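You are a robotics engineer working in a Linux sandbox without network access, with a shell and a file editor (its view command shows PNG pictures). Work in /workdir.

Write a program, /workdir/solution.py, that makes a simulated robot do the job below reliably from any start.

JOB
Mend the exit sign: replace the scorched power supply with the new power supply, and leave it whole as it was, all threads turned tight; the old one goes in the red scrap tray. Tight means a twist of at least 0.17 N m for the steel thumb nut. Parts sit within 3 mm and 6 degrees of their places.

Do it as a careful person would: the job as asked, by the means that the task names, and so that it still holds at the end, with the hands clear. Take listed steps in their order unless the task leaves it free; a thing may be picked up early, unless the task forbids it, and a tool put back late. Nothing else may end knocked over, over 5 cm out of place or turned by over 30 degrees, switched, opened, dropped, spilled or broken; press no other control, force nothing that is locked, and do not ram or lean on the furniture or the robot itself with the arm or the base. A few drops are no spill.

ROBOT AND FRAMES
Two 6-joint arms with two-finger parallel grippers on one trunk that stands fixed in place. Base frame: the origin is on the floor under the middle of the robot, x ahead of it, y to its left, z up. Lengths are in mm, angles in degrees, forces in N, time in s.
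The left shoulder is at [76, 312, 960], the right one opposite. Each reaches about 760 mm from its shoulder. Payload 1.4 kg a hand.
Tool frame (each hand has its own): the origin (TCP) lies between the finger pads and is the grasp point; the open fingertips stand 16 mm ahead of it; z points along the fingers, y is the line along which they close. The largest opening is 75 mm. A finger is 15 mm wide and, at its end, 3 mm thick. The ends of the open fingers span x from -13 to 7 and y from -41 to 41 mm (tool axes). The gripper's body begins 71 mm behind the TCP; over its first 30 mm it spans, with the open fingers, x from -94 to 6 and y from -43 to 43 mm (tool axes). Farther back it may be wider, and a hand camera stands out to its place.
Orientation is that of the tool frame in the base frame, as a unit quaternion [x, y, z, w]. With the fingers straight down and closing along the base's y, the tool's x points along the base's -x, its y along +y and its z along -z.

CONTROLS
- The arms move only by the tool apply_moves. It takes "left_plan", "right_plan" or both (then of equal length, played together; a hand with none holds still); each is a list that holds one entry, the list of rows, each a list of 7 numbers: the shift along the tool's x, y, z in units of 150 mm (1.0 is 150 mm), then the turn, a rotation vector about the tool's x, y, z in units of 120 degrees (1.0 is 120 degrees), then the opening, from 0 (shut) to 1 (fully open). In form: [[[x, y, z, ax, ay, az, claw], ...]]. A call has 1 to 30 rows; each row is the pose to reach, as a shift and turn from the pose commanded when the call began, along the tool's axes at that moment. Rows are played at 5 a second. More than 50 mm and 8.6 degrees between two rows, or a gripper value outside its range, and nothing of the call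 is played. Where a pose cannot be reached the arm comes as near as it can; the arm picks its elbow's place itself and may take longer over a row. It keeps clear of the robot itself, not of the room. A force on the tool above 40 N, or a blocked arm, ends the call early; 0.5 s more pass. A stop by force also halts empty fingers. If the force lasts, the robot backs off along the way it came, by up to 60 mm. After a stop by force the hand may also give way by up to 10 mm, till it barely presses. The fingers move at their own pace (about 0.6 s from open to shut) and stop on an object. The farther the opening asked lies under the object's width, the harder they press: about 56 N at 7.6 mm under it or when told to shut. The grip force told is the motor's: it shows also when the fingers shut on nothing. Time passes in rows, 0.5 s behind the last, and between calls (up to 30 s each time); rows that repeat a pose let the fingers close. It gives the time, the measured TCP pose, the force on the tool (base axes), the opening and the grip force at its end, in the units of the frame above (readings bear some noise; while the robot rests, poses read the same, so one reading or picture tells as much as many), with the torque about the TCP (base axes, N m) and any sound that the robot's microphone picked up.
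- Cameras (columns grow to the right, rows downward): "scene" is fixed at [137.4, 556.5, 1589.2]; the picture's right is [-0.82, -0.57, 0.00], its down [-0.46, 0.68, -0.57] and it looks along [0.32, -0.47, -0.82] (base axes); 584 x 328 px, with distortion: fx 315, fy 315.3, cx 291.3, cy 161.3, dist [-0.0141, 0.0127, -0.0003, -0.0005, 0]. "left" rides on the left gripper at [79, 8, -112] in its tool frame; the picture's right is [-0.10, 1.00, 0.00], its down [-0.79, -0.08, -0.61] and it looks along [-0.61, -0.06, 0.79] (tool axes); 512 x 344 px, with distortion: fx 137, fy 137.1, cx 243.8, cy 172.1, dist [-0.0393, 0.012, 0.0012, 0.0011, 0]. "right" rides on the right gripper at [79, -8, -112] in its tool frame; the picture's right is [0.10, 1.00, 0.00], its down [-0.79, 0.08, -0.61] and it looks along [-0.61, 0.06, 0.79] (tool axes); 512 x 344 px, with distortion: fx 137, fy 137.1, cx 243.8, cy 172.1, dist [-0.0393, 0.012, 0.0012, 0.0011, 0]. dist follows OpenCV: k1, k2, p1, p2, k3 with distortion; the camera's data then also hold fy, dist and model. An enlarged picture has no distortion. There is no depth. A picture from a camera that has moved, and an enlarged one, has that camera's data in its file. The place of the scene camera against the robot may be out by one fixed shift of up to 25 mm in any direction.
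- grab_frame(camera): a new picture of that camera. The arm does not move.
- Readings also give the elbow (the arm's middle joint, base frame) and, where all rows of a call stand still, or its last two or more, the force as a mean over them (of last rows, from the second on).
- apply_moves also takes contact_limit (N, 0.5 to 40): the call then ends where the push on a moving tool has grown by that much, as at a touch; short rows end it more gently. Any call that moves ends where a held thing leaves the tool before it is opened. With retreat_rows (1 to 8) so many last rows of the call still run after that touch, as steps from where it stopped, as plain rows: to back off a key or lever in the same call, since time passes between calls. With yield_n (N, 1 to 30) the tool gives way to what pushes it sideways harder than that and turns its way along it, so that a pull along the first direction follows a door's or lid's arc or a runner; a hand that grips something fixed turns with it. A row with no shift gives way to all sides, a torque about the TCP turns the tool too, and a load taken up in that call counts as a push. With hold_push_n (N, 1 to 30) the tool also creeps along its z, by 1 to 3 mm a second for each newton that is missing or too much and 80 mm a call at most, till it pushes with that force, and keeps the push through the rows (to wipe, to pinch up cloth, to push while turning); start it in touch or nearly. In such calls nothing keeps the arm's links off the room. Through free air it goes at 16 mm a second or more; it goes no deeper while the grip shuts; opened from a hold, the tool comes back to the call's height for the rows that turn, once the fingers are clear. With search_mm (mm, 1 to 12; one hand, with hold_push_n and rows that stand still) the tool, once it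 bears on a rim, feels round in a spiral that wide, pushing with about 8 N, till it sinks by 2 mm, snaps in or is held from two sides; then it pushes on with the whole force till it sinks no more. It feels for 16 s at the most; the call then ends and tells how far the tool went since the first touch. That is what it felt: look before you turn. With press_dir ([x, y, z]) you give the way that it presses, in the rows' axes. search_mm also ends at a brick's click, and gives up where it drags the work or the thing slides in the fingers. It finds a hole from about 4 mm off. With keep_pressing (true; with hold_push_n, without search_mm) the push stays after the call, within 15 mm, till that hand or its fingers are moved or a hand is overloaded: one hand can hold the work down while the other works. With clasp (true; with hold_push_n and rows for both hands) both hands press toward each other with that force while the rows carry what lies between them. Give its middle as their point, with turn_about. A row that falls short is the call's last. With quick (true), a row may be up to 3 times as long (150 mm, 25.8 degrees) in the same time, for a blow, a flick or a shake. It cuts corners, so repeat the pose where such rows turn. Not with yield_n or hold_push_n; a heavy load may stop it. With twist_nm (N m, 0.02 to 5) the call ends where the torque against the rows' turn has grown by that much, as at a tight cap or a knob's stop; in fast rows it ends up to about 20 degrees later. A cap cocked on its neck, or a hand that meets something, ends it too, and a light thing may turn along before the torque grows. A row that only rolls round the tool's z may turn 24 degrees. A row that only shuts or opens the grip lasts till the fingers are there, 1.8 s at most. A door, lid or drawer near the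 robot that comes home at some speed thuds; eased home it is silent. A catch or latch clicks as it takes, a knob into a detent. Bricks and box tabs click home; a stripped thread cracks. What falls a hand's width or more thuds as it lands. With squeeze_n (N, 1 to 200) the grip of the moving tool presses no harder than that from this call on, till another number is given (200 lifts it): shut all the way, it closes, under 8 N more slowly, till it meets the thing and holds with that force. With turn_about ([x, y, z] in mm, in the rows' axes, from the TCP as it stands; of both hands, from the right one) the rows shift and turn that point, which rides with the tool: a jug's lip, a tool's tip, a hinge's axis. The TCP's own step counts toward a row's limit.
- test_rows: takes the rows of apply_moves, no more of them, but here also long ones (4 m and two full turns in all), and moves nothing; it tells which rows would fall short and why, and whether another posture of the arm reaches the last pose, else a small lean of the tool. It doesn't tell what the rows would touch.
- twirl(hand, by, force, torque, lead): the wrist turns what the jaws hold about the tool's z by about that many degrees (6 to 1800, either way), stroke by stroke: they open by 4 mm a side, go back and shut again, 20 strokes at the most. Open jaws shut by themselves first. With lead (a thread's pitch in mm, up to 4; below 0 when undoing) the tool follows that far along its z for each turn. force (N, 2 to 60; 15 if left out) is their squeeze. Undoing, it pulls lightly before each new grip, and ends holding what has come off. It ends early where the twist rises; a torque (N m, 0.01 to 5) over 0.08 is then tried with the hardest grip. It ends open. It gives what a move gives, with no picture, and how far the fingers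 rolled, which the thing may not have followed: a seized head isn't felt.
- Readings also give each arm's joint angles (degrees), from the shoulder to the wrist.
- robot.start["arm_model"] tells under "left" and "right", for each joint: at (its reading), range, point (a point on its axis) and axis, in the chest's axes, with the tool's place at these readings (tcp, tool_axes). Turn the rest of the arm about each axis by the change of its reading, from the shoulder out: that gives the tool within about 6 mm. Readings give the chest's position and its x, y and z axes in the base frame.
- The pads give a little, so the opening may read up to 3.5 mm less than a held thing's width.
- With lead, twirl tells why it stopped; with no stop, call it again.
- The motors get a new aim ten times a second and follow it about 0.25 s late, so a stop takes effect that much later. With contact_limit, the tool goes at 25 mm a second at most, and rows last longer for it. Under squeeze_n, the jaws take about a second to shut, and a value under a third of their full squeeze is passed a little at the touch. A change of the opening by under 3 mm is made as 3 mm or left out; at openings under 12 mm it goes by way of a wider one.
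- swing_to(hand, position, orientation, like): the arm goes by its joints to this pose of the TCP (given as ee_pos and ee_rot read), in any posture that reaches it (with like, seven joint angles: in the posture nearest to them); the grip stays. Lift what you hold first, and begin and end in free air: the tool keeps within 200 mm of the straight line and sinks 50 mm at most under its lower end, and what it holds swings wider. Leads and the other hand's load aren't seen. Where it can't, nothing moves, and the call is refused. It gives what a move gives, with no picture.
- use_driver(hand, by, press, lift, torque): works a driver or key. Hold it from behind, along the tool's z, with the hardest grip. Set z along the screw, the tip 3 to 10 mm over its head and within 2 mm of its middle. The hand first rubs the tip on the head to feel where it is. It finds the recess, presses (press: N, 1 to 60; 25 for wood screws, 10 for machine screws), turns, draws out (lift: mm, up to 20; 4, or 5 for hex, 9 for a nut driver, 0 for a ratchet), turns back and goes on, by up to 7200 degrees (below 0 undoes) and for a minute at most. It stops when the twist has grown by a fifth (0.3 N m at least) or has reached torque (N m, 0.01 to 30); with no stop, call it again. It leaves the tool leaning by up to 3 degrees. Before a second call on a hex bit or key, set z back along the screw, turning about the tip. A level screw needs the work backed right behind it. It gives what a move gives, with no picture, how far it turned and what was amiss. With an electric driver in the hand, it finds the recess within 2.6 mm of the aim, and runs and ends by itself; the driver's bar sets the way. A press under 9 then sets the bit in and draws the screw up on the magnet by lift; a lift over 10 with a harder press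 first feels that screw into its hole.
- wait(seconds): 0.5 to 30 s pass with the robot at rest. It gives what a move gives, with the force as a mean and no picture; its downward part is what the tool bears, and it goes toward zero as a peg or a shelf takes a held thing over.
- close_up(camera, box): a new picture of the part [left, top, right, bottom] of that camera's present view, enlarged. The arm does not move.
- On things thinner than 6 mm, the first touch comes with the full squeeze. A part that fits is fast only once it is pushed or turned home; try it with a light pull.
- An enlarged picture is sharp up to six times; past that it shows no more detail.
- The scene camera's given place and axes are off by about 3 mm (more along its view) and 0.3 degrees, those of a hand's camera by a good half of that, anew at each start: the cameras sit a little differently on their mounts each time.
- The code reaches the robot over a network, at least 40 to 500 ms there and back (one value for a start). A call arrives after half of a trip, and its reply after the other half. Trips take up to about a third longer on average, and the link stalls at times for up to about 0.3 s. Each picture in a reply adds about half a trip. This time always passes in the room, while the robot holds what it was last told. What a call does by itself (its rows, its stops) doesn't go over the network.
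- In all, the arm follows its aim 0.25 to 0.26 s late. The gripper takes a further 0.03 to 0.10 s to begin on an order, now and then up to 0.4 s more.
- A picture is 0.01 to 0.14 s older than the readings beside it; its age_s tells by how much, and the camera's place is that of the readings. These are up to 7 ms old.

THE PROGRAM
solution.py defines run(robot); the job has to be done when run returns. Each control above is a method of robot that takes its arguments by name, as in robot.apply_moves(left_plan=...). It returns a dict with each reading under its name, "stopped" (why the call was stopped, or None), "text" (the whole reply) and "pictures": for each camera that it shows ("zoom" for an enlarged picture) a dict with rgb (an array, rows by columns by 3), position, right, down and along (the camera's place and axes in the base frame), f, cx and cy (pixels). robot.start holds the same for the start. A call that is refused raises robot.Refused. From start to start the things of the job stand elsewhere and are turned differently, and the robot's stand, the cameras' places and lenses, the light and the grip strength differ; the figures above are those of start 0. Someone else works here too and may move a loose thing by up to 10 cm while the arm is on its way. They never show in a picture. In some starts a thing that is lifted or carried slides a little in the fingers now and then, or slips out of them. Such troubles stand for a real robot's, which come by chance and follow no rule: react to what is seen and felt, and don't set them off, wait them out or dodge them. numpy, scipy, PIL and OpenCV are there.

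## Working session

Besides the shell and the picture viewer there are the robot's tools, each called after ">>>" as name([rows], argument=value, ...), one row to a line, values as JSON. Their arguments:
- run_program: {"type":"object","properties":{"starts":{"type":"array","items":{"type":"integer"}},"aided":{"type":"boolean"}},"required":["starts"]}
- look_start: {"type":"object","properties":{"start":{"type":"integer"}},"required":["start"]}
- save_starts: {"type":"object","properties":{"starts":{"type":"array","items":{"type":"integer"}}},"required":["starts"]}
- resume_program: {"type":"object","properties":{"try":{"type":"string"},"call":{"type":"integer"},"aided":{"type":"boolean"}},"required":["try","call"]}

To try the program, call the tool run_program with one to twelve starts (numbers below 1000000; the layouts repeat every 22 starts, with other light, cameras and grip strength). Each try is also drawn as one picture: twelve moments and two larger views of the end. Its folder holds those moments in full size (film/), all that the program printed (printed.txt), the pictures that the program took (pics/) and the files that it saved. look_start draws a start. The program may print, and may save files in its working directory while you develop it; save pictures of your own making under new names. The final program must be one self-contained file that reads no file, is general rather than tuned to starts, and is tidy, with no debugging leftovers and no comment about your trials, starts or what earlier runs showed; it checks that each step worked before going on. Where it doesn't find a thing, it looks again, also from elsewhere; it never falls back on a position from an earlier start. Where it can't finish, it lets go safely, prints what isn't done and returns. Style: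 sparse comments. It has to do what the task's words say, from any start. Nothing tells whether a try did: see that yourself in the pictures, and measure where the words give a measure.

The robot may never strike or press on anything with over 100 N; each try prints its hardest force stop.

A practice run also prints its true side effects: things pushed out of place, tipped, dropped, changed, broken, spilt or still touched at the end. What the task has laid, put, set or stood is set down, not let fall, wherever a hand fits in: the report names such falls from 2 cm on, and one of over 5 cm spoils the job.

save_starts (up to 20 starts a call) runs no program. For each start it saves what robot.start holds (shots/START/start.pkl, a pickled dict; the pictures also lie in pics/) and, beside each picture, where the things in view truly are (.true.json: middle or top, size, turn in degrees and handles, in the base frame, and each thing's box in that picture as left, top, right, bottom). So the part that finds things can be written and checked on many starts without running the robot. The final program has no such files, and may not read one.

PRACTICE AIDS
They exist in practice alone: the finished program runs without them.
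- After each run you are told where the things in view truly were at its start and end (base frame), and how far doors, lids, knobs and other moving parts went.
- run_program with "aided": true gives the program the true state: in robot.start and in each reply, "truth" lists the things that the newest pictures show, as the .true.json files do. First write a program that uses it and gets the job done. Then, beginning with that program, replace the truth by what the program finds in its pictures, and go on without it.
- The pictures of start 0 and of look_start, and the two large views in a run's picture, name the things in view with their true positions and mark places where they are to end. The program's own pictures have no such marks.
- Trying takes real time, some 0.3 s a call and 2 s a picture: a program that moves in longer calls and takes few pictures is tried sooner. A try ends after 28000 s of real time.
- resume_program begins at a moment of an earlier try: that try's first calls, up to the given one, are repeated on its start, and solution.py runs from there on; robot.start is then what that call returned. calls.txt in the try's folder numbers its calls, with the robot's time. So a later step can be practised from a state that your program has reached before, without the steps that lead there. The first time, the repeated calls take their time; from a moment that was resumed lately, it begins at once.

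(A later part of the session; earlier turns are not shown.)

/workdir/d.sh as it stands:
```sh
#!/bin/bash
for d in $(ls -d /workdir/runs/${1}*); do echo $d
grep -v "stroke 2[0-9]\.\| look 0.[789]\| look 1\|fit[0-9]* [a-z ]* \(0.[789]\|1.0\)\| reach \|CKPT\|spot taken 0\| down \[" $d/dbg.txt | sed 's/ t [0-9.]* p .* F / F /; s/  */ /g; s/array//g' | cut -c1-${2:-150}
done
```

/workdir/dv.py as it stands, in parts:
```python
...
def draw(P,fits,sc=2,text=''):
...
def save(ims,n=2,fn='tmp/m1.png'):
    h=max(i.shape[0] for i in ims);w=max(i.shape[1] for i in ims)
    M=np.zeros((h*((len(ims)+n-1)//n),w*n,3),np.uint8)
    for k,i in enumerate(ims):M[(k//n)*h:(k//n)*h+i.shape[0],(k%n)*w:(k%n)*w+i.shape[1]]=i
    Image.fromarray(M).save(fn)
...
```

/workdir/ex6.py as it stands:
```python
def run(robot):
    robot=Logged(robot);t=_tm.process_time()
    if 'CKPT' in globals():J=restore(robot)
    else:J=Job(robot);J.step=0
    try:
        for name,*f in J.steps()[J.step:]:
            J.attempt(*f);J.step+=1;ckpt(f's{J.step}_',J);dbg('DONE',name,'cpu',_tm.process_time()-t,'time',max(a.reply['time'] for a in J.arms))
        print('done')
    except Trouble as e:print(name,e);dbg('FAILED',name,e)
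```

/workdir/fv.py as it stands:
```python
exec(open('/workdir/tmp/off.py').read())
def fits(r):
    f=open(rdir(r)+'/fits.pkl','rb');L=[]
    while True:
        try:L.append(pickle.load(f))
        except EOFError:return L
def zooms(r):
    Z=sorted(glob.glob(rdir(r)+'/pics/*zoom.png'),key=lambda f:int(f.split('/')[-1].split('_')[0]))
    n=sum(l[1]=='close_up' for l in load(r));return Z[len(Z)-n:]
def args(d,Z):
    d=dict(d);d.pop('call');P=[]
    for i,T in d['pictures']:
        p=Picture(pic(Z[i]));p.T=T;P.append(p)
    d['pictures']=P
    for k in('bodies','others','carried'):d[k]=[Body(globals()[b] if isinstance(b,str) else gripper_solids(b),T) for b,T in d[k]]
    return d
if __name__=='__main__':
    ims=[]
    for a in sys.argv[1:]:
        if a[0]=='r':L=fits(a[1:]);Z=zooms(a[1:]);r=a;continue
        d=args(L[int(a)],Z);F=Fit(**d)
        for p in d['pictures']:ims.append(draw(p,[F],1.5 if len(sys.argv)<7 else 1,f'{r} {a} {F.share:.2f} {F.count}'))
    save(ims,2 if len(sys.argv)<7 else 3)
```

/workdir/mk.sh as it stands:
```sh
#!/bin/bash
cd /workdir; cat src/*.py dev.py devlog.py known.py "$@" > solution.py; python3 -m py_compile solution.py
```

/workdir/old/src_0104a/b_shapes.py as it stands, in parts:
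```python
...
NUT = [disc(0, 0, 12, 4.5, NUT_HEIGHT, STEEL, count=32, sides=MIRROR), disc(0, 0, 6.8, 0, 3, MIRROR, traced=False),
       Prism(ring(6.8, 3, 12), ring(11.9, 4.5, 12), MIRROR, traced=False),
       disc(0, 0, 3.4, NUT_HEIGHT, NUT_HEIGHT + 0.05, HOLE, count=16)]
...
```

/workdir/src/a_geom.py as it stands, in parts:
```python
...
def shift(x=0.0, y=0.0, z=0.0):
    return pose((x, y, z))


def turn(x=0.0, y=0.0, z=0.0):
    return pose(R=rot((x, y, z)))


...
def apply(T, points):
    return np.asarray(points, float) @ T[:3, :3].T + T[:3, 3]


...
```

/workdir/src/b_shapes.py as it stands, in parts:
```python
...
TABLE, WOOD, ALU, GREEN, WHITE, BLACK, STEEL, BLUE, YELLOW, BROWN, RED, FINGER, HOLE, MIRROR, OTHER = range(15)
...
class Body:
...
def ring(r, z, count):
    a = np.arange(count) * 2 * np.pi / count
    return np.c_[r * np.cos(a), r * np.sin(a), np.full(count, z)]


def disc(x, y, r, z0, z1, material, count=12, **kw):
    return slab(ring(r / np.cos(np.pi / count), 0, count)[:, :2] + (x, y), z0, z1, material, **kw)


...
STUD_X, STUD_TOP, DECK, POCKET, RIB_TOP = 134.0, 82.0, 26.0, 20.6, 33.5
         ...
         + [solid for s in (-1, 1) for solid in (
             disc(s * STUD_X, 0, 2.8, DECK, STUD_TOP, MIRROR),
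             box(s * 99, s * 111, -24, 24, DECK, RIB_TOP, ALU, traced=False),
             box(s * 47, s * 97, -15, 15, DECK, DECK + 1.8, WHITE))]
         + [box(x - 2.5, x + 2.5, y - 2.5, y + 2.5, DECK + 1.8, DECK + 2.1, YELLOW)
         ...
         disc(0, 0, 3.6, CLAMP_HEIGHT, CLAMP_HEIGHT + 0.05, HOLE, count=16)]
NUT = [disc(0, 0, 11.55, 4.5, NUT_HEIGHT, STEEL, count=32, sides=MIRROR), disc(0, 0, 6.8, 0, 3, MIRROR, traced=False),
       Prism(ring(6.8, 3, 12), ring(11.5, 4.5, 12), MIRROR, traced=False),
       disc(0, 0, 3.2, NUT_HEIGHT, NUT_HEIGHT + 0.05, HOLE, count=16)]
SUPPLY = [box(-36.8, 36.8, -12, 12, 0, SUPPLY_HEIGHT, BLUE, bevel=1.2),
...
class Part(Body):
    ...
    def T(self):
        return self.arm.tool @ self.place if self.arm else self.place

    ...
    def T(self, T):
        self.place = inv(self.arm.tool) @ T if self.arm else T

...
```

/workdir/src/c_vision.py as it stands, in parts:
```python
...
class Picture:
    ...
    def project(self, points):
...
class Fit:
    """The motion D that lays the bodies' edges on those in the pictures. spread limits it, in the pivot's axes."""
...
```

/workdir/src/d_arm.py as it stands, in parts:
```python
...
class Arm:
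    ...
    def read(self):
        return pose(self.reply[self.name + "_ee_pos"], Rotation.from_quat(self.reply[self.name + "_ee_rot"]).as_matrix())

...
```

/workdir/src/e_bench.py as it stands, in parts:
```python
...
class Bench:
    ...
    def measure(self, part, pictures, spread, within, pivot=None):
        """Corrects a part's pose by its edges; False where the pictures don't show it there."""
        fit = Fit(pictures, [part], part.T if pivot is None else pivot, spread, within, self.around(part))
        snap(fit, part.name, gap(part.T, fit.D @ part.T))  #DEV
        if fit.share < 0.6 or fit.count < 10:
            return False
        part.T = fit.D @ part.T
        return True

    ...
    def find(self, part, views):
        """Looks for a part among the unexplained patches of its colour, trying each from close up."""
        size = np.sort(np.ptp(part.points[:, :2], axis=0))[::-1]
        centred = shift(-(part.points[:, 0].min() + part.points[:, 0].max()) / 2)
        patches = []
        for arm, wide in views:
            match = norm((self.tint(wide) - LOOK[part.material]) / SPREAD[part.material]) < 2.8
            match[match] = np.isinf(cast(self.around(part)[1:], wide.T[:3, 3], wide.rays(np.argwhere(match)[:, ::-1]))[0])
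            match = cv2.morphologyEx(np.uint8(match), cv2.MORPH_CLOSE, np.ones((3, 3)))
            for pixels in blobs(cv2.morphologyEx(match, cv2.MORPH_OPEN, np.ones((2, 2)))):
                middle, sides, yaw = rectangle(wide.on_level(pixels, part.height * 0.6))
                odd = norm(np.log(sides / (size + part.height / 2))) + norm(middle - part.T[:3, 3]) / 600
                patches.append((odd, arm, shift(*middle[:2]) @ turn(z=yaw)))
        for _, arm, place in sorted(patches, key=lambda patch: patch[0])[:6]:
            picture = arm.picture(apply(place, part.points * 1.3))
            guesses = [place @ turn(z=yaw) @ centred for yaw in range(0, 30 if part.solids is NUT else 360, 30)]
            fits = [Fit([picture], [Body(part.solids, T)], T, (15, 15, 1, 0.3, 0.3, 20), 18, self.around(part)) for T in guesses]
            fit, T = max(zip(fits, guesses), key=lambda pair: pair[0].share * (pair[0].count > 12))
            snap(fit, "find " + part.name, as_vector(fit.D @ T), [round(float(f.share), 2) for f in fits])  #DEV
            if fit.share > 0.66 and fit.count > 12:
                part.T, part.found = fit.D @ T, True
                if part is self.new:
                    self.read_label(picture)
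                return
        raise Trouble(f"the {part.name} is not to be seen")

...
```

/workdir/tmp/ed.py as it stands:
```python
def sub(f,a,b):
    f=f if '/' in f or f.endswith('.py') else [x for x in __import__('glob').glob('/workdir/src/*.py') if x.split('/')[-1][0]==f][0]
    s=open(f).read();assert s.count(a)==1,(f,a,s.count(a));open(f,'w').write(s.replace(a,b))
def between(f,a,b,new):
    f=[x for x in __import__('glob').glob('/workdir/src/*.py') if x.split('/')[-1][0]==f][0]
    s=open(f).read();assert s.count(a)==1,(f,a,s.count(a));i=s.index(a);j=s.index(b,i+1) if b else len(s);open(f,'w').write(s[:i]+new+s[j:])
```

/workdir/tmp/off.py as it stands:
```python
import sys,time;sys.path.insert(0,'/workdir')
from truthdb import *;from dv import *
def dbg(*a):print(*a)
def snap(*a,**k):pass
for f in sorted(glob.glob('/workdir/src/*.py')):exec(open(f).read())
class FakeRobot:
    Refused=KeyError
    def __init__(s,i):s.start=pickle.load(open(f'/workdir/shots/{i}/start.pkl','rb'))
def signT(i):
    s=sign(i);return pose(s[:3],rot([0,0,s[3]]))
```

>>> run_program(starts=[4,8], aided=true)

```text
start 4: the program ran to its end; ended at 71 s after 82 calls; force stops 0; side effects: none; picture: runs/026_start4/film.png
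truly, at the start (base frame, mm): green sign hood middle [509.0, -24.0, 782.0], turned -93.0 degrees; black end clamp middle [515.0, 104.0, 784.0], turned -93.0 degrees; black end clamp middle [503.0, -152.0, 784.0], turned 87.0 degrees; new power supply middle [407.0, 283.0, 750.0], turned 23.0 degrees; steel thumb nut middle [515.0, 110.0, 812.0], turned -93.0 degrees; steel thumb nut middle [502.0, -158.0, 812.0], turned -93.0 degrees; scrap tray top [451.0, -343.0, 742.0], turned -62.0 degrees; blue plug lead middle [410.0, 414.0, 741.0]; red plug lead middle [415.0, 529.0, 741.0]; red scrap tray middle [451.0, -343.0, 753.0], turned -62.0 degrees; blue barrel plug middle [498.0, 443.0, 745.0], turned -93.0 degrees; blue barrel plug middle [495.0, 377.0, 745.0], turned -93.0 degrees; red barrel plug middle [500.0, 491.0, 745.0], turned -93.0 degrees; exit sign leaflet middle [629.0, -137.0, 887.0], turned -91.0 degrees; red barrel plug middle [503.0, 557.0, 745.0], turned -93.0 degrees
truly, at the end (base frame, mm): green sign hood middle [509.0, -24.0, 782.0], turned -93.0 degrees; black end clamp middle [515.0, 104.0, 784.0], turned -93.0 degrees; black end clamp middle [503.0, -152.0, 784.0], turned 87.0 degrees; new power supply middle [407.0, 283.0, 750.0], turned 23.0 degrees; steel thumb nut middle [515.0, 110.0, 812.0], turned -93.0 degrees; steel thumb nut middle [502.0, -158.0, 812.0], turned -93.0 degrees; scrap tray top [451.0, -343.0, 742.0], turned -62.0 degrees; red scrap tray middle [451.0, -343.0, 753.0], turned -62.0 degrees; blue plug lead middle [410.0, 414.0, 741.0]; blue barrel plug middle [495.0, 377.0, 745.0], turned -93.0 degrees; blue barrel plug middle [498.0, 443.0, 745.0], turned -93.0 degrees; exit sign leaflet middle [629.0, -137.0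, 887.0], turned -91.0 degrees; red plug lead middle [415.0, 529.0, 741.0]; red barrel plug middle [500.0, 491.0, 745.0], turned -93.0 degrees; red barrel plug middle [503.0, 557.0, 745.0], turned -93.0 degrees
take off the left thumb nut the left thumb nut is not to be seen

start 8: the program ran to its end; ended at 68 s after 81 calls; force stops 0; side effects: none; picture: runs/026_start8/film.png
truly, at the start (base frame, mm): green sign hood middle [490.0, 25.0, 783.0], turned -88.0 degrees; black end clamp middle [486.0, 152.0, 786.0], turned -88.0 degrees; black end clamp middle [495.0, -103.0, 786.0], turned 92.0 degrees; new power supply middle [473.0, 255.0, 751.0], turned 179.0 degrees; steel thumb nut middle [485.0, 158.0, 814.0], turned -88.0 degrees; steel thumb nut middle [495.0, -109.0, 814.0], turned -88.0 degrees; scrap tray top [456.0, -286.0, 743.0], turned -110.0 degrees; blue plug lead middle [354.0, 452.0, 742.0]; red plug lead middle [351.0, 568.0, 742.0]; blue barrel plug middle [442.0, 423.0, 746.0], turned -88.0 degrees; blue barrel plug middle [440.0, 489.0, 746.0], turned -88.0 degrees; red barrel plug middle [438.0, 537.0, 746.0], turned -88.0 degrees; red scrap tray middle [456.0, -286.0, 754.0], turned -110.0 degrees; red barrel plug middle [436.0, 603.0, 746.0], turned -88.0 degrees; exit sign leaflet middle [640.0, 65.0, 888.0], turned -91.0 degrees
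truly, at the end (base frame, mm): green sign hood middle [490.0, 25.0, 783.0], turned -88.0 degrees; black end clamp middle [486.0, 152.0, 786.0], turned -88.0 degrees; black end clamp middle [495.0, -103.0, 786.0], turned 92.0 degrees; new power supply middle [473.0, 255.0, 751.0], turned 179.0 degrees; steel thumb nut middle [485.0, 158.0, 814.0], turned -88.0 degrees; steel thumb nut middle [495.0, -109.0, 814.0], turned -88.0 degrees; scrap tray top [456.0, -286.0, 743.0], turned -110.0 degrees; red scrap tray middle [456.0, -286.0, 754.0], turned -110.0 degrees; blue plug lead middle [354.0, 452.0, 742.0]; blue barrel plug middle [442.0, 423.0, 746.0], turned -88.0 degrees; blue barrel plug middle [440.0, 489.0, 746.0], turned -88.0 degrees; red barrel plug middle [438.0, 537.0, 746.0], turned -88.0 degrees; red plug lead middle [351.0, 568.0, 742.0]; exit sign leaflet middle [640.0, 65.0, 888.0], turned -91.0 degrees; red barrel plug middle [436.0, 603.0, 746.0], turned -88.0 degrees
take off the left thumb nut the left thumb nut is not to be seen
```

```bash
cd /workdir; ./d.sh 026
```

```text
/workdir/runs/026_start4
[17] fit19 find scrap tray 0.57 85 [321.8 -45.88 0.9 -0.12 -0.14 120.62] [0.57, 0.16, 0.11, 0.36, 0.06, 0.09, 0.57, 0.16, 0.1, 0.36, 0.06, 0.09]
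[19] label 5.16 5.25
[19] plan new supply 3.51 6 [('left', ([-14., -0., 26.]), 25, ([0., 0.]), 0, -90)]
[19] plan hood 3.04 2 [('right', ([13., -0., 33.]), 20, ([ 72., -102.]), 0, 90)]
[19] plan scorched supply 0.01 2 [('right', ([ 3., -0., 26.]), 20, ([321., -42.]), -14, 76)]
[19] DONE find the sign, the new supply and the tray cpu 15.68 time 11.1
[19] stroke -167.47 left 20 [-112 35]
[21] fit45 left thumb nut 0.48 32 [-0.01 -0.08 0.53 0. -0.01 0. ]
[21] TROUBLE the left thumb nut is not where it was
[29] fit48 find left thumb nut 0.46 30 [271.55 166.52 0.05 0.01 -0. 104.81] [0.46]
[30] fit49 find left thumb nut 0.17 7 [-531.02 137.35 -0.08 -0. -0. 24.66] [0.17]
[31] fit50 find left thumb nut 0.29 9 [-433.12 112.78 -0.02 -0. 0. 95.11] [0.29]
[32] fit51 find left thumb nut 0.0 0 [313.7 101.05 0. 0. 0. 14.56] [0.0]
[33] fit52 find left thumb nut 0.34 9 [-548.05 -108.75 -0. -0. -0. 103.32] [0.34]
[34] fit53 find left thumb nut 0.11 9 [-515.16 -53.1 -0.03 -0. 0. 153.91] [0.11]
[34] TROUBLE the left thumb nut is not to be seen
[41] fit56 find left thumb nut 0.42 29 [271.76 166.7 0.07 0.02 -0. 100.63] [0.42]
[42] fit57 find left thumb nut 0.41 19 [142.86 163.26 0.03 0.01 -0. 112.26] [0.41]
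[43] fit58 find left thumb nut 0.25 7 [-432.69 113. -0.02 -0. 0. 96. ] [0.25]
[44] fit59 find left thumb nut 0.18 6 [-529.96 138.55 -0.06 -0. 0. 22.41] [0.18]
[45] fit60 find left thumb nut 0.36 11 [-772.38 -148.53 -0.08 0. -0. 3.03] [0.36]
[46] fit61 find left thumb nut 0.0 0 [313.13 100.48 0. 0. 0. 14.55] [0.0]
[46] TROUBLE the left thumb nut is not to be seen
[53] fit64 find left thumb nut 0.43 31 [271.71 166.71 0.07 0.01 -0.01 97.56] [0.43]
[54] fit65 find left thumb nut 0.23 8 [-434.1 112.57 -0.02 -0. -0. 95.13] [0.23]
[55] fit66 find left thumb nut 0.2 8 [-533.27 136.31 -0.06 0. 0. 21.13] [0.2]
[56] fit67 find left thumb nut 0.0 0 [313.11 100.56 0. 0. 0. 14.57] [0.0]
[57] fit68 find left thumb nut 0.3 8 [-548.3 -110.24 -0.01 -0. -0.01 103.39] [0.3]
[58] fit69 find left thumb nut 0.16 13 [-514.6 -58.9 -0.01 -0. 0. 137.22] [0.16]
[58] TROUBLE the left thumb nut is not to be seen
[65] fit72 find left thumb nut 0.43 31 [271.72 166.78 0.07 0.01 -0. 97.77] [0.43]
[66] fit73 find left thumb nut 0.41 19 [142.82 163.37 0.03 0.01 -0. 112.25] [0.41]
[67] fit74 find left thumb nut 0.29 8 [-432.5 112.63 -0.02 0. 0. 95.06] [0.29]
[68] fit75 find left thumb nut 0.36 11 [-772.41 -148.26 -0.1 0. -0. 3.03] [0.36]
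[69] fit76 find left thumb nut 0.0 0 [313.6 99.7 0. 0. 0. 14.56] [0.0]
[70] fit77 find left thumb nut 0.34 9 [-547.62 -110.79 -0.02 0. -0.01 103.35] [0.34]
[70] TROUBLE the left thumb nut is not to be seen
[77] fit80 find left thumb nut 0.23 11 [-428.58 150.73 0.03 0. -0. 19.17] [0.23]
[78] fit81 find left thumb nut 0.46 30 [271.5 166.6 0.06 0.01 -0. 102.86] [0.46]
[79] fit82 find left thumb nut 0.26 8 [-433.94 112.7 -0.01 -0. 0. 98.69] [0.26]
[80] fit83 find left thumb nut 0.19 7 [-527.49 140.22 -0.07 -0. -0. 27.25] [0.19]
[81] fit84 find left thumb nut 0.36 11 [-771.23 -149. -0.09 0. -0. 3.03] [0.36]
[82] fit85 find left thumb nut 0.0 0 [313.05 100.52 0. 0. 0. 14.56] [0.0]
[82] TROUBLE the left thumb nut is not to be seen
[82] FAILED take off the left thumb nut the left thumb nut is not to be seen
/workdir/runs/026_start8
[18] label 5.27 5.2
[18] plan new supply 13.07 6 [('left', ([ 3., -0., 26.]), 20, ([ 0., -114.]), -90, 0), ('right', ([14., -0., 26.]), 25, ([0., 0.]), 0, 90)]
[18] plan hood 3.95 2 [('left', ([-13., -0., 33.]), 20, ([-192., -102.]), 0, -90)]
[18] plan scorched supply 1.33 4 [('right', ([14., -0., 26.]), 25, ([309., -47.]), -6, 84)]
[18] DONE find the sign, the new supply and the tray cpu 9.28 time 11.4
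[18] stroke -167.52 left 20 [-119 28]
[20] fit33 left thumb nut 0.51 34 [-0.01 -0.04 0.44 0. -0.01 -0. ]
[20] TROUBLE the left thumb nut is not where it was
[28] fit36 find left thumb nut 0.1 16 [-246.94 -283.62 -0.01 0. 0. 133.93] [0.1]
[29] fit37 find left thumb nut 0.48 26 [-30.08 232.13 -0.03 0. -0. 50.17] [0.48]
[30] fit38 find left thumb nut 0.0 0 [-283.09 253.6 0. 0. 0. 126.81] [0.0]
[31] fit39 find left thumb nut 0.07 6 [-521.01 -79.51 0.06 -0. -0. 120.69] [0.07]
[32] fit40 find left thumb nut 0.0 0 [ -99.22 -245.18 0. 0. 0. 63.35] [0.0]
[33] fit41 find left thumb nut 0.0 0 [-268.66 157.86 0. 0. 0. 144.64] [0.0]
[33] TROUBLE the left thumb nut is not to be seen
[40] fit44 find left thumb nut 0.13 11 [-230.5 -277.82 0. 0. 0. 45.83] [0.13]
[41] fit45 find left thumb nut 0.08 7 [-520.91 -80.25 0.07 -0. -0. 121.66] [0.08]
[42] fit46 find left thumb nut 0.0 0 [ -98.22 -243.09 0. 0. 0. 65.5 ] [0.0]
[43] fit47 find left thumb nut 0.29 11 [-584.04 -81.01 0.03 -0. -0. 111.09] [0.29]
[44] fit48 find left thumb nut 0.0 0 [-204.18 109.55 0. 0. 0. 144.64] [0.0]
[45] fit49 find left thumb nut 0.14 8 [-544.68 -165.46 -0.01 0. -0. 167. ] [0.14]
[45] TROUBLE the left thumb nut is not to be seen
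[52] fit52 find left thumb nut 0.12 12 [-240.95 -280.58 -0.01 -0.01 -0. 136.28] [0.12]
[53] fit53 find left thumb nut 0.0 0 [-287.1 257.56 0. 0. 0. 140.03] [0.0]
[54] fit54 find left thumb nut 0.0 0 [-40.11 245.8 0.01 -0. -0. 50.81] [0.0]
[55] fit55 find left thumb nut 0.0 0 [-100.02 -246.17 0. 0. 0. 56.91] [0.0]
[56] fit56 find left thumb nut 0.08 7 [-521.33 -79.46 0.06 -0. -0. 121.71] [0.08]
[57] fit57 find left thumb nut 0.0 0 [-240.35 185.43 0. 0. 0. 136.89] [0.0]
[57] TROUBLE the left thumb nut is not to be seen
[64] fit60 find left thumb nut 0.13 11 [-231.04 -278. 0.01 0. 0. 134.58] [0.13]
[65] fit61 find left thumb nut 0.47 25 [-30.28 231.92 -0.05 0. -0. 50.28] [0.47]
[66] fit62 find left thumb nut 0.0 0 [-287.28 257.71 0. 0. 0. 140.04] [0.0]
[67] fit63 find left thumb nut 0.0 0 [ 1.67 326.58 0. 0. 0. 125.79] [0.0]
[68] fit64 find left thumb nut 0.0 0 [-100.12 -244.19 0. 0. 0. 60.55] [0.0]
[69] fit65 find left thumb nut 0.07 6 [-521.56 -79.37 0.07 -0. -0. 121.75] [0.07]
[69] TROUBLE the left thumb nut is not to be seen
[76] fit68 find left thumb nut 0.1 15 [-246.74 -283.6 -0.04 0. 0. 44.75] [0.1]
[77] fit69 find left thumb nut 0.0 0 [-291.6 261.28 0. 0. 0. 140.04] [0.0]
[78] fit70 find left thumb nut 0.08 7 [-521.78 -79.45 0.07 -0. -0. 112.32] [0.08]
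[79] fit71 find left thumb nut 0.0 0 [ -97.9 -242.29 0. 0. 0. 56.3 ] [0.0]
[80] fit72 find left thumb nut 0.0 0 [-240.46 185.47 0. 0. 0. 136.9 ] [0.0]
[81] fit73 find left thumb nut 0.32 13 [-584.98 -81.01 0.03 -0. -0. 108.12] [0.32]
[81] TROUBLE the left thumb nut is not to be seen
[81] FAILED take off the left thumb nut the left thumb nut is not to be seen
```

```bash
cd /workdir && python3 fv.py r26_4 45 r26_8 33
```

```text
(no output)
```

View /workdir/tmp/m1.png

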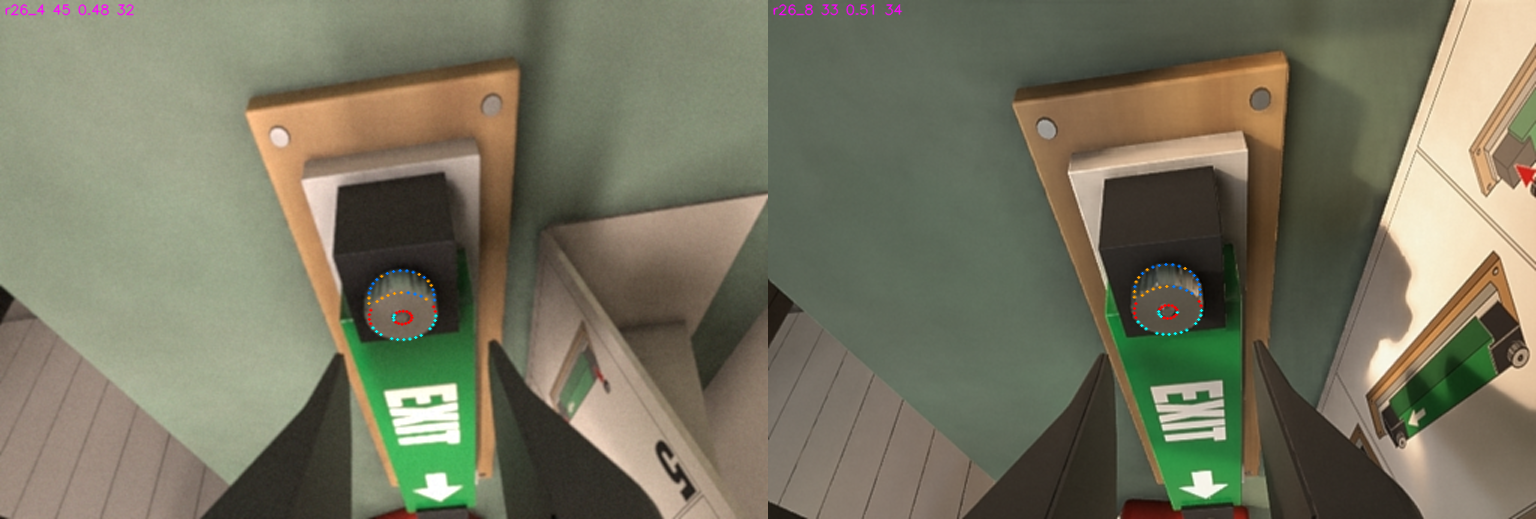

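```bash
cd /workdir && cat > tmp/e.py <<'E'
exec(open('/workdir/tmp/ed.py').read())
sub('b','''             disc(s * STUD_X, 0, 2.8, DECK, STUD_TOP, MIRROR),
''','''             disc(s * STUD_X, 0, 2.8, DECK, STUD_TOP, MIRROR),
             disc(s * STUD_X, 0, 3.4, STUD_TOP, STUD_TOP + 2.5, OTHER, traced=False),
''')
E
python3 tmp/e.py; cat > tmp/n3.py <<'E'
exec(open('/workdir/fv.py').read().split("if __name__")[0])
C=[]
for run,n in (('26_4',1),('26_8',1),('18',12),('25',8)):
    L=fits(run);Z=zooms(run);C+=[(run,k,args(d,Z)) for k,d in enumerate(L) if d['bodies'][0][0]=='NUT'][:n]
ims=[]
for run,k,d in C:
    out=[];T=d['bodies'][0].T
    for r in (11.55,11.8,12.1,12.4):
        S=[disc(0,0,r,4.5,15,STEEL,count=32,sides=MIRROR),*NUT[1:]]
        d['bodies']=[Body(S,T)];F=Fit(**d)
        out.append(f'{F.share:.2f}/{F.debug[3][F.debug[2]].mean():5.2f}/{(F.D@T)[2,3]:.1f}')
        if r==12.1:
            p=d['pictures'][0];c=(p.project(apply(T,(0,0,9)))*2).astype(int);ims.append(np.pad(draw(p,[F],2),((90,90),(90,90),(0,0)))[c[1]:c[1]+180,c[0]:c[0]+180])
    print(run,k,T[:3,3].round(),*out)
save(ims,7)
E
python3 tmp/n3.py
```

```text
26_4 45 [-134.    0.   67.] 0.65/ 0.26/67.3 0.69/ 0.07/67.2 0.80/-0.14/67.0 0.82/-0.20/66.7
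26_8 33 [-134.    0.   67.] 0.65/ 0.26/67.1 0.78/ 0.16/67.0 0.85/-0.16/66.8 0.79/-0.06/66.3
18 11 [-134.    0.   67.] 0.64/ 0.28/66.8 0.69/ 0.23/66.8 0.78/-0.01/66.8 0.80/ 0.03/66.8
18 13 [-134.   -0.   67.] 0.71/ 0.29/66.9 0.86/ 0.13/66.8 0.91/-0.10/66.8 0.77/-0.13/66.7
18 15 [-134.   -0.   67.] 0.68/ 0.33/66.9 0.79/ 0.07/66.9 0.85/-0.04/66.8 0.75/-0.04/66.8
18 17 [-214.   -9.   13.] 0.96/ 0.02/13.6 0.99/-0.02/12.7 0.99/-0.05/11.7 0.99/-0.16/11.1
18 19 [-216.   -9.    0.] 0.81/ 0.26/0.1 0.87/ 0.06/0.0 0.96/-0.26/-0.2 0.85/-0.19/-0.2
18 21 [134.  -0.  67.] 0.68/ 0.23/66.8 0.75/ 0.12/66.8 0.80/-0.05/66.8 0.79/ 0.06/66.8
18 23 [134.  -0.  67.] 0.72/ 0.17/66.8 0.82/ 0.08/66.8 0.83/-0.21/66.7 0.67/-0.31/66.7
18 25 [134.  -0.  67.] 0.68/ 0.26/66.8 0.71/ 0.08/66.8 0.78/ 0.04/66.8 0.73/-0.14/66.7
18 27 [135.   0.  67.] 0.65/ 0.28/66.9 0.73/ 0.03/66.8 0.76/ 0.13/66.8 0.71/-0.06/66.7
18 29 [216.  -4.  14.] 0.92/ 0.06/14.6 0.93/ 0.06/13.6 0.93/-0.03/12.8 0.91/-0.06/12.0
18 31 [216.  -8.   0.] 0.86/ 0.27/0.1 0.88/-0.02/-0.0 0.88/-0.16/-0.2 0.76/-0.12/-0.1
25 1 [133.  -1.  92.] 0.97/ 0.05/92.8 0.98/ 0.01/92.5 0.95/-0.06/92.2 0.89/-0.07/92.0
25 3 [136.   1.  82.] 0.98/ 0.09/82.0 0.95/-0.07/82.0 0.89/-0.28/82.0 0.86/-0.39/82.0
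25 5 [135.   1.  82.] 0.98/ 0.07/82.0 0.98/-0.10/82.0 0.89/-0.29/82.0 0.85/-0.44/82.0
25 7 [135.  -0.  82.] 0.94/ 0.08/82.0 0.94/-0.06/82.0 0.88/-0.28/82.0 0.83/-0.38/82.0
25 10 [134.  -0.  73.] 0.75/ 0.26/72.7 0.81/ 0.09/72.7 0.89/-0.02/72.6 0.88/-0.18/72.4
25 12 [134.  -0.  73.] 0.77/ 0.20/72.5 0.82/ 0.07/72.4 0.87/-0.09/72.3 0.88/-0.13/72.1
25 14 [134.  -0.  72.] 0.83/ 0.16/72.7 0.86/-0.04/72.6 0.93/-0.10/72.5 0.85/-0.17/72.4
```

View /workdir/tmp/m1.png

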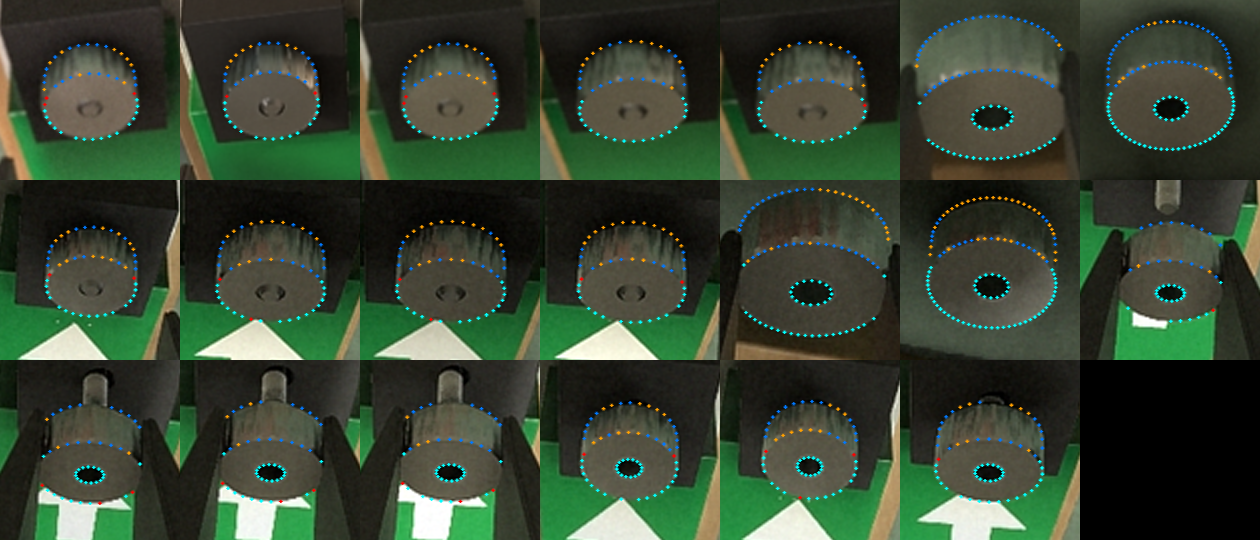

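```bash
cd /workdir && cat > tmp/e.py <<'E'
exec(open('/workdir/tmp/ed.py').read())
sub('b','disc(0, 0, 11.55, 4.5,','disc(0, 0, 11.95, 4.5,');sub('b','ring(11.5, 4.5, 12)','ring(11.9, 4.5, 12)');sub('b','disc(0, 0, 3.2, NUT','disc(0, 0, 3.3, NUT')
sub('e','if fit.share < 0.6 or','if fit.share < 0.52 or')
sub('e','''                patches.append((odd, arm, shift(*middle[:2]) @ turn(z=yaw)))
''','''                if abs(middle[0]) < 560 and -230 < middle[1] < 150:
                    patches.append((odd, arm, shift(*middle[:2]) @ turn(z=yaw)))
''')
E
python3 tmp/e.py; ./mk.sh ex6.py; python3 fv.py r26_4 19 31
```

```text
(no output)
```

View /workdir/tmp/m1.png

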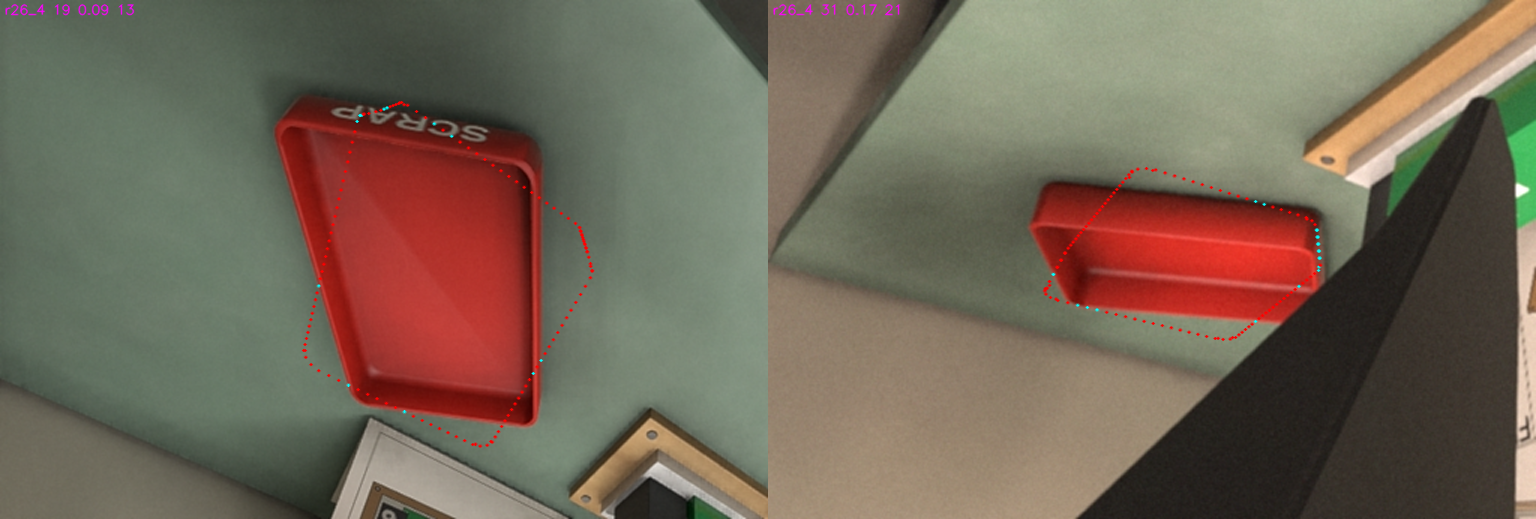

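>>> run_program(starts=[4,8], aided=true)

```text
start 4: the program ran to its end; ended at 1296 s after 411 calls; force stops 0; side effects: none; picture: runs/027_start4/film.png
truly, at the start (base frame, mm): green sign hood middle [509.0, -24.0, 782.0], turned -93.0 degrees; black end clamp middle [515.0, 104.0, 784.0], turned -93.0 degrees; black end clamp middle [503.0, -152.0, 784.0], turned 87.0 degrees; new power supply middle [407.0, 283.0, 750.0], turned 23.0 degrees; steel thumb nut middle [515.0, 110.0, 812.0], turned -93.0 degrees; steel thumb nut middle [502.0, -158.0, 812.0], turned -93.0 degrees; scrap tray top [451.0, -343.0, 742.0], turned -62.0 degrees; blue plug lead middle [410.0, 414.0, 741.0]; red plug lead middle [415.0, 529.0, 741.0]; red scrap tray middle [451.0, -343.0, 753.0], turned -62.0 degrees; blue barrel plug middle [498.0, 443.0, 745.0], turned -93.0 degrees; blue barrel plug middle [495.0, 377.0, 745.0], turned -93.0 degrees; red barrel plug middle [500.0, 491.0, 745.0], turned -93.0 degrees; exit sign leaflet middle [629.0, -137.0, 887.0], turned -91.0 degrees; red barrel plug middle [503.0, 557.0, 745.0], turned -93.0 degrees
truly, at the end (base frame, mm): green sign hood middle [509.0, -24.0, 782.0], turned -93.0 degrees; black end clamp middle [515.0, 104.0, 784.0], turned -92.0 degrees; black end clamp middle [502.0, -152.0, 784.0], turned 88.0 degrees; new power supply middle [509.0, -24.0, 771.0], turned -93.0 degrees; steel thumb nut middle [512.0, 193.0, 745.0], turned 147.0 degrees; steel thumb nut middle [502.0, -158.0, 812.0], turned -116.0 degrees; scorched power supply middle [450.0, -341.0, 754.0], turned -108.0 degrees; scrap tray top [451.0, -343.0, 742.0], turned -62.0 degrees; exit sign leaflet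 middle [629.0, -137.0, 887.0], turned -91.0 degrees; red scrap tray middle [451.0, -343.0, 753.0], turned -62.0 degrees; blue plug lead middle [410.0, 414.0, 741.0]; blue barrel plug middle [495.0, 377.0, 745.0], turned -93.0 degrees; blue barrel plug middle [498.0, 443.0, 745.0], turned -93.0 degrees; red plug lead middle [415.0, 529.0, 741.0]; red barrel plug middle [500.0, 491.0, 745.0], turned -93.0 degrees; red barrel plug middle [503.0, 557.0, 745.0], turned -93.0 degrees
tighten the right thumb nut stopped in row 13 (right hand): the held thing left the tool; the commanded pose is now the measured one

start 8: the program ran to its end; ended at 546 s after 144 calls; force stops 0; side effects: exit nut is still touched; picture: runs/027_start8/film.png
truly, at the start (base frame, mm): green sign hood middle [490.0, 25.0, 783.0], turned -88.0 degrees; black end clamp middle [486.0, 152.0, 786.0], turned -88.0 degrees; black end clamp middle [495.0, -103.0, 786.0], turned 92.0 degrees; new power supply middle [473.0, 255.0, 751.0], turned 179.0 degrees; steel thumb nut middle [485.0, 158.0, 814.0], turned -88.0 degrees; steel thumb nut middle [495.0, -109.0, 814.0], turned -88.0 degrees; scrap tray top [456.0, -286.0, 743.0], turned -110.0 degrees; blue plug lead middle [354.0, 452.0, 742.0]; red plug lead middle [351.0, 568.0, 742.0]; blue barrel plug middle [442.0, 423.0, 746.0], turned -88.0 degrees; blue barrel plug middle [440.0, 489.0, 746.0], turned -88.0 degrees; red barrel plug middle [438.0, 537.0, 746.0], turned -88.0 degrees; red scrap tray middle [456.0, -286.0, 754.0], turned -110.0 degrees; red barrel plug middle [436.0, 603.0, 746.0], turned -88.0 degrees; exit sign leaflet middle [640.0, 65.0, 888.0], turned -91.0 degrees
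truly, at the end (base frame, mm): green sign hood middle [490.0, 25.0, 783.0], turned -88.0 degrees; black end clamp middle [486.0, 152.0, 786.0], turned -88.0 degrees; black end clamp middle [495.0, -103.0, 786.0], turned 92.0 degrees; new power supply middle [473.0, 255.0, 751.0], turned 179.0 degrees; steel thumb nut middle [484.0, 335.0, 747.0], turned 168.0 degrees; steel thumb nut middle [354.0, -92.0, 785.0], turned -125.0 degrees; scrap tray top [456.0, -286.0, 743.0], turned -110.0 degrees; red scrap tray middle [456.0, -286.0, 754.0], turned -110.0 degrees; exit sign leaflet middle [640.0, 65.0, 888.0], turned -91.0 degrees; blue plug lead middle [354.0, 452.0, 742.0]; blue barrel plug middle [442.0, 423.0, 746.0], turned -88.0 degrees; blue barrel plug middle [440.0, 489.0, 746.0], turned -88.0 degrees; red plug lead middle [351.0, 568.0, 742.0]; red barrel plug middle [436.0, 603.0, 746.0], turned -88.0 degrees
take off the right thumb nut the place for the right thumb nut is not free
```

```bash
cd /workdir; for s in 4 8; do ./d.sh 027_start$s | grep -v "find [lr]" | head -80; done
```

```text
/workdir/runs/027_start4
[17] fit19 find scrap tray 0.57 86 [321.85 -45.93 0.76 -0.1 -0.1 120.65] [0.57, 0.12, 0.11, 0.34, 0.06, 0.09, 0.57, 0.11, 0.11, 0.34, 0.06, 0.09]
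[19] label 5.33 5.41
[19] plan new supply 3.5 4 [('left', ([-14., -0., 26.]), 25, ([0., 0.]), 0, -90)]
[19] plan hood 3.04 2 [('right', ([13., -0., 33.]), 20, ([ 72., -102.]), 0, 90)]
[19] plan scorched supply 0.01 2 [('right', ([ 3., -0., 26.]), 20, ([321., -42.]), -14, 76)]
[19] DONE find the sign, the new supply and the tray cpu 16.55 time 11.1
[19] stroke -167.47 left 20 [-112 35]
[59] plan left thumb nut 1.77 2 [('left', ([ 1., -1., 21.]), 20, ([-216., -6.]), -120, -85)]
[62] spot taken 2
[65] DONE take off the left thumb nut cpu 33.33 time 256.5
[65] stroke -167.47 right 20 [-35 112]
[106] plan right thumb nut 2.36 4 [('right', ([-5., -1., 19.]), 20, ([228., -78.]), 150, 82)]
[109] spot taken 40
[109] TROUBLE the place for the right thumb nut is not free
[113] plan right thumb nut 2.71 2 [('right', ([-5., -2., 20.]), 19, ([204., 6.]), 150, 82)]
[116] spot taken 66
[116] TROUBLE the place for the right thumb nut is not free
[120] plan right thumb nut 2.94 2 [('right', ([-6., -2., 21.]), 19, ([ 228., -126.]), 120, 52)]
[123] spot taken 2
[126] DONE take off the right thumb nut cpu 78.62 time 535.7
[126] plan right end clamp 3.66 2 [('right', ([-3., -0., 39.]), 20, ([ 180., -174.]), 180, 90)]
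[135] spot taken 61
[135] TROUBLE the place for the right end clamp is not free
[139] plan right end clamp 4.49 3 [('right', ([-3., 0., 37.]), 20, ([ -96., -114.]), 75, -15)]
[142] spot taken 1
[145] DONE take off the right end clamp cpu 90.3 time 581.5
[145] plan left end clamp 1.97 2 [('left', ([-3., -0., 39.]), 20, ([-216., -78.]), 30, -60)]
[157] spot taken 19
[157] TROUBLE the place for the left end clamp is not free
[161] plan left end clamp 2.26 2 [('left', ([-4., 0., 36.]), 21, ([-240., 54.]), 15, -75)]
[164] spot taken 50
[164] TROUBLE the place for the left end clamp is not free
[168] plan left end clamp 2.48 2 [('left', ([-4., 0., 36.]), 21, ([-180., -138.]), 30, -60)]
[171] spot taken 1
[174] DONE take off the left end clamp cpu 106.37 time 644.8
[174] plan hood 3.04 2 [('right', ([13., -0., 33.]), 20, ([ 72., -102.]), 0, 90)]
[197] DONE take off the hood cpu 108.89 time 683.9
[197] plan scorched supply 0.01 2 [('right', ([ 3., -0., 26.]), 20, ([321., -42.]), -14, 76)]
[204] !! apply_moves pop None None
[205] fit115 look 0.51 36 right [1.55 1.37 0.9 0.28 0.22 0.29] [-0.12 0.34 0.15 0.01 0.03 -0.07]
[205] fit116 look 0.46 35 right [1.55 1.37 0.9 0.28 0.22 0.29] [-0.47 0.11 0.17 0.02 -0.01 -0.19]
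[205] fit117 scorched supply 0.69 50 [-0.13 -0.01 0.9 0.64 1.62 0.24]
[206] fit118 look 0.0 0 right [1.55 1.37 0.9 0.28 0.22 0.29] [0. 0. 0. 0. 0. 0.]
[206] fit119 look 0.0 0 right [1.55 1.37 0.9 0.28 0.22 0.29] [0. 0. 0. 0. 0. 0.]
[206] fit120 scrap tray 0.66 69 [ 0.72 -0.88 -0.2 0.12 -0.05 -0.19]
[209] DONE put the scorched supply in the tray cpu 112.58 time 710.6
[209] plan new supply 3.5 4 [('left', ([-14., -0., 26.]), 25, ([0., 0.]), 0, -90)]
[222] sunk 3.87 [-0.55 0.12 -1.53 0.57 -0.19 -0.34]
[224] push 10 [-1.42 0.23 -1.89 -0.32 0.35 0.11] F [0.8, -0.4, 11.2] T [-0.18, 0.03, 0.03] w 23.4 26.9 
[225] !! apply_moves snap None None
[225] push 18 [-2.51 -2.09 -6.21 -0.86 0.76 0.01] F [-2.5, 1.2, 20.5] T [-0.22, 0.04, 0.02] w 23.4 27.6 ('heard', 'snap')
[228] seated [-0.76 0.26 0.65 0.05 -0. 0.04] [([0.0, 0.0, 33.0], 0, 0)]
[228] DONE put in the new supply cpu 116.57 time 753.5
[228] plan hood 0.87 2 [('right', ([13., -0., 33.]), 20, ([0., 0.]), 0, 90)]
[240] sunk 7.97 [ 0.29 -0.26 0.47 0.31 0.15 -0.12]
[243] seated [-0.5 0.64 -0.18 -0.37 0.07 0.03] [([0.0, 0.0, 44.0], 0, 0)]
[243] DONE put in the hood cpu 118.0 time 786.7
[243] plan left end clamp 0.02 2 [('left', ([-3., -0., 39.]), 20, ([-134., 0.]), 0, -90)]
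[255] sunk 10.66 [ 0.79 0.67 -45.34 1.15 -0.45 0.14]
[258] seated [ 0.27 -0.36 -0.88 -0.55 -0.42 0.23] [([-128.1, 0.0, 46.0], 1, 0)]
[258] DONE put in the left end clamp cpu 122.05 time 823.3
[258] plan right end clamp 0.19 2 [('right', ([-3., -0., 39.]), 20, ([134., 0.]), 180, 90)]
[271] sunk 10.94 [ 0.23 0.46 -45.06 1.17 0.38 -0.44]
[274] seated [ 0.13 0.08 0.29 -0.41 -0.23 0.04] [([128.2, -1.0, 46.0], 180, 0)]
[274] DONE put in the right end clamp cpu 126.42 time 864.4
[274] plan right thumb nut 0.0 2 [('right', ([-3., -2., 20.]), 20, ([134., 0.]), 150, 90)]
[278] fit161 look 0.64 79 right [1.24 1.48 0.83 0.28 0.21 0.29] [ 0.14 -0. -0.04 0.02 -0.09 0.09]
[285] tap 0.55 [ 1.15 1.02 -15.2 1.03 0.15 -0.4 ] [([134.2, -1.7, 90.0], -21, 1)]
[287] tap -0.0 [ 1.14 0.94 -15.2 1.23 0.16 -0.38] [([134.2, -1.7, 90.0], -21, 1)]
[289] sunk 10.07 [ 0.95 -0.49 -5.13 1.08 0.3 -0.14]
[292] seated [-0.01 0.49 5.75 -0.03 -0.01 -0. ] [([134.2, -0.7, 80.0], -22, 0)]
[292] DONE put on the right thumb nut cpu 134.99 time 901.1
[292] stroke -167.47 right 20 [-35 112]
[328] !! apply_moves None stopped in row 18 (right hand): the held thing left the tool; the commanded pose is now the measured one None
[328] TROUBLE stopped in row 18 (right hand): the held thing left the tool; the commanded pose is now the measured one
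[337] stroke -167.47 right 20 [-35 112]
[339] fit179 right thumb nut 0.69 30 [-0.01 0.32 -0.03 -0.02 -0.01 0. ]
[341] fit181 right thumb nut 0.68 32 [-0.01 0.27 -0.12 0. -0. -0. ]
[345] !! apply_moves None stopped in row 14 (right hand): the held thing left the tool; the commanded pose is now the measured one None
/workdir/runs/027_start8
[17] fit19 find scrap tray 0.65 93 [309.59 -47.06 0.64 0.07 -0.03 68.36] [0.65, 0.1, 0.1, 0.36, 0.16, 0.1, 0.65, 0.1, 0.1, 0.36, 0.17, 0.1]
[19] label 5.3 5.22
[19] plan new supply 13.07 6 [('left', ([ 3., -0., 26.]), 20, ([ 0., -114.]), -90, 0), ('right', ([14., -0., 26.]), 25, ([0., 0.]), 0, 90)]
[19] plan hood 3.95 2 [('left', ([-13., -0., 33.]), 20, ([-192., -102.]), 0, -90)]
[19] plan scorched supply 1.33 4 [('right', ([14., -0., 26.]), 25, ([308., -47.]), -7, 83)]
[19] DONE find the sign, the new supply and the tray cpu 10.87 time 11.4
[19] stroke -167.51 left 20 [-119 28]
[59] plan left thumb nut 3.24 9 [('left', ([ 1., -3., 20.]), 20, ([-312., 6.]), -120, -92)]
[62] spot taken 2
[65] DONE take off the left thumb nut cpu 22.47 time 245.8
[65] stroke -167.3 right 20 [-35 112]
[106] plan right thumb nut 1.87 2 [('right', ([-4., -1., 20.]), 20, ([132., -90.]), 120, 52)]
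[109] spot taken 58
[109] TROUBLE the place for the right thumb nut is not free
[113] plan right thumb nut 1.79 2 [('right', ([-4., -2., 21.]), 19, ([216., -6.]), 150, 82)]
[116] spot taken 101
[116] TROUBLE the place for the right thumb nut is not free
[120] plan right thumb nut 2.13 2 [('right', ([-4., -2., 21.]), 19, ([180., -90.]), 120, 52)]
[123] spot taken 51
[123] TROUBLE the place for the right thumb nut is not free
[127] plan right thumb nut 2.14 2 [('right', ([-4., -2., 21.]), 19, ([ 84., -90.]), 120, 52)]
[130] spot taken 31
[130] TROUBLE the place for the right thumb nut is not free
[134] plan right thumb nut 2.58 2 [('right', ([-4., -2., 21.]), 19, ([ 156., -138.]), 120, 52)]
[137] spot taken 16
[137] TROUBLE the place for the right thumb nut is not free
[141] plan right thumb nut 2.72 2 [('right', ([-4., -2., 21.]), 19, ([ 108., -138.]), 120, 52)]
[144] spot taken 13
[144] TROUBLE the place for the right thumb nut is not free
[144] FAILED take off the right thumb nut the place for the right thumb nut is not free
```

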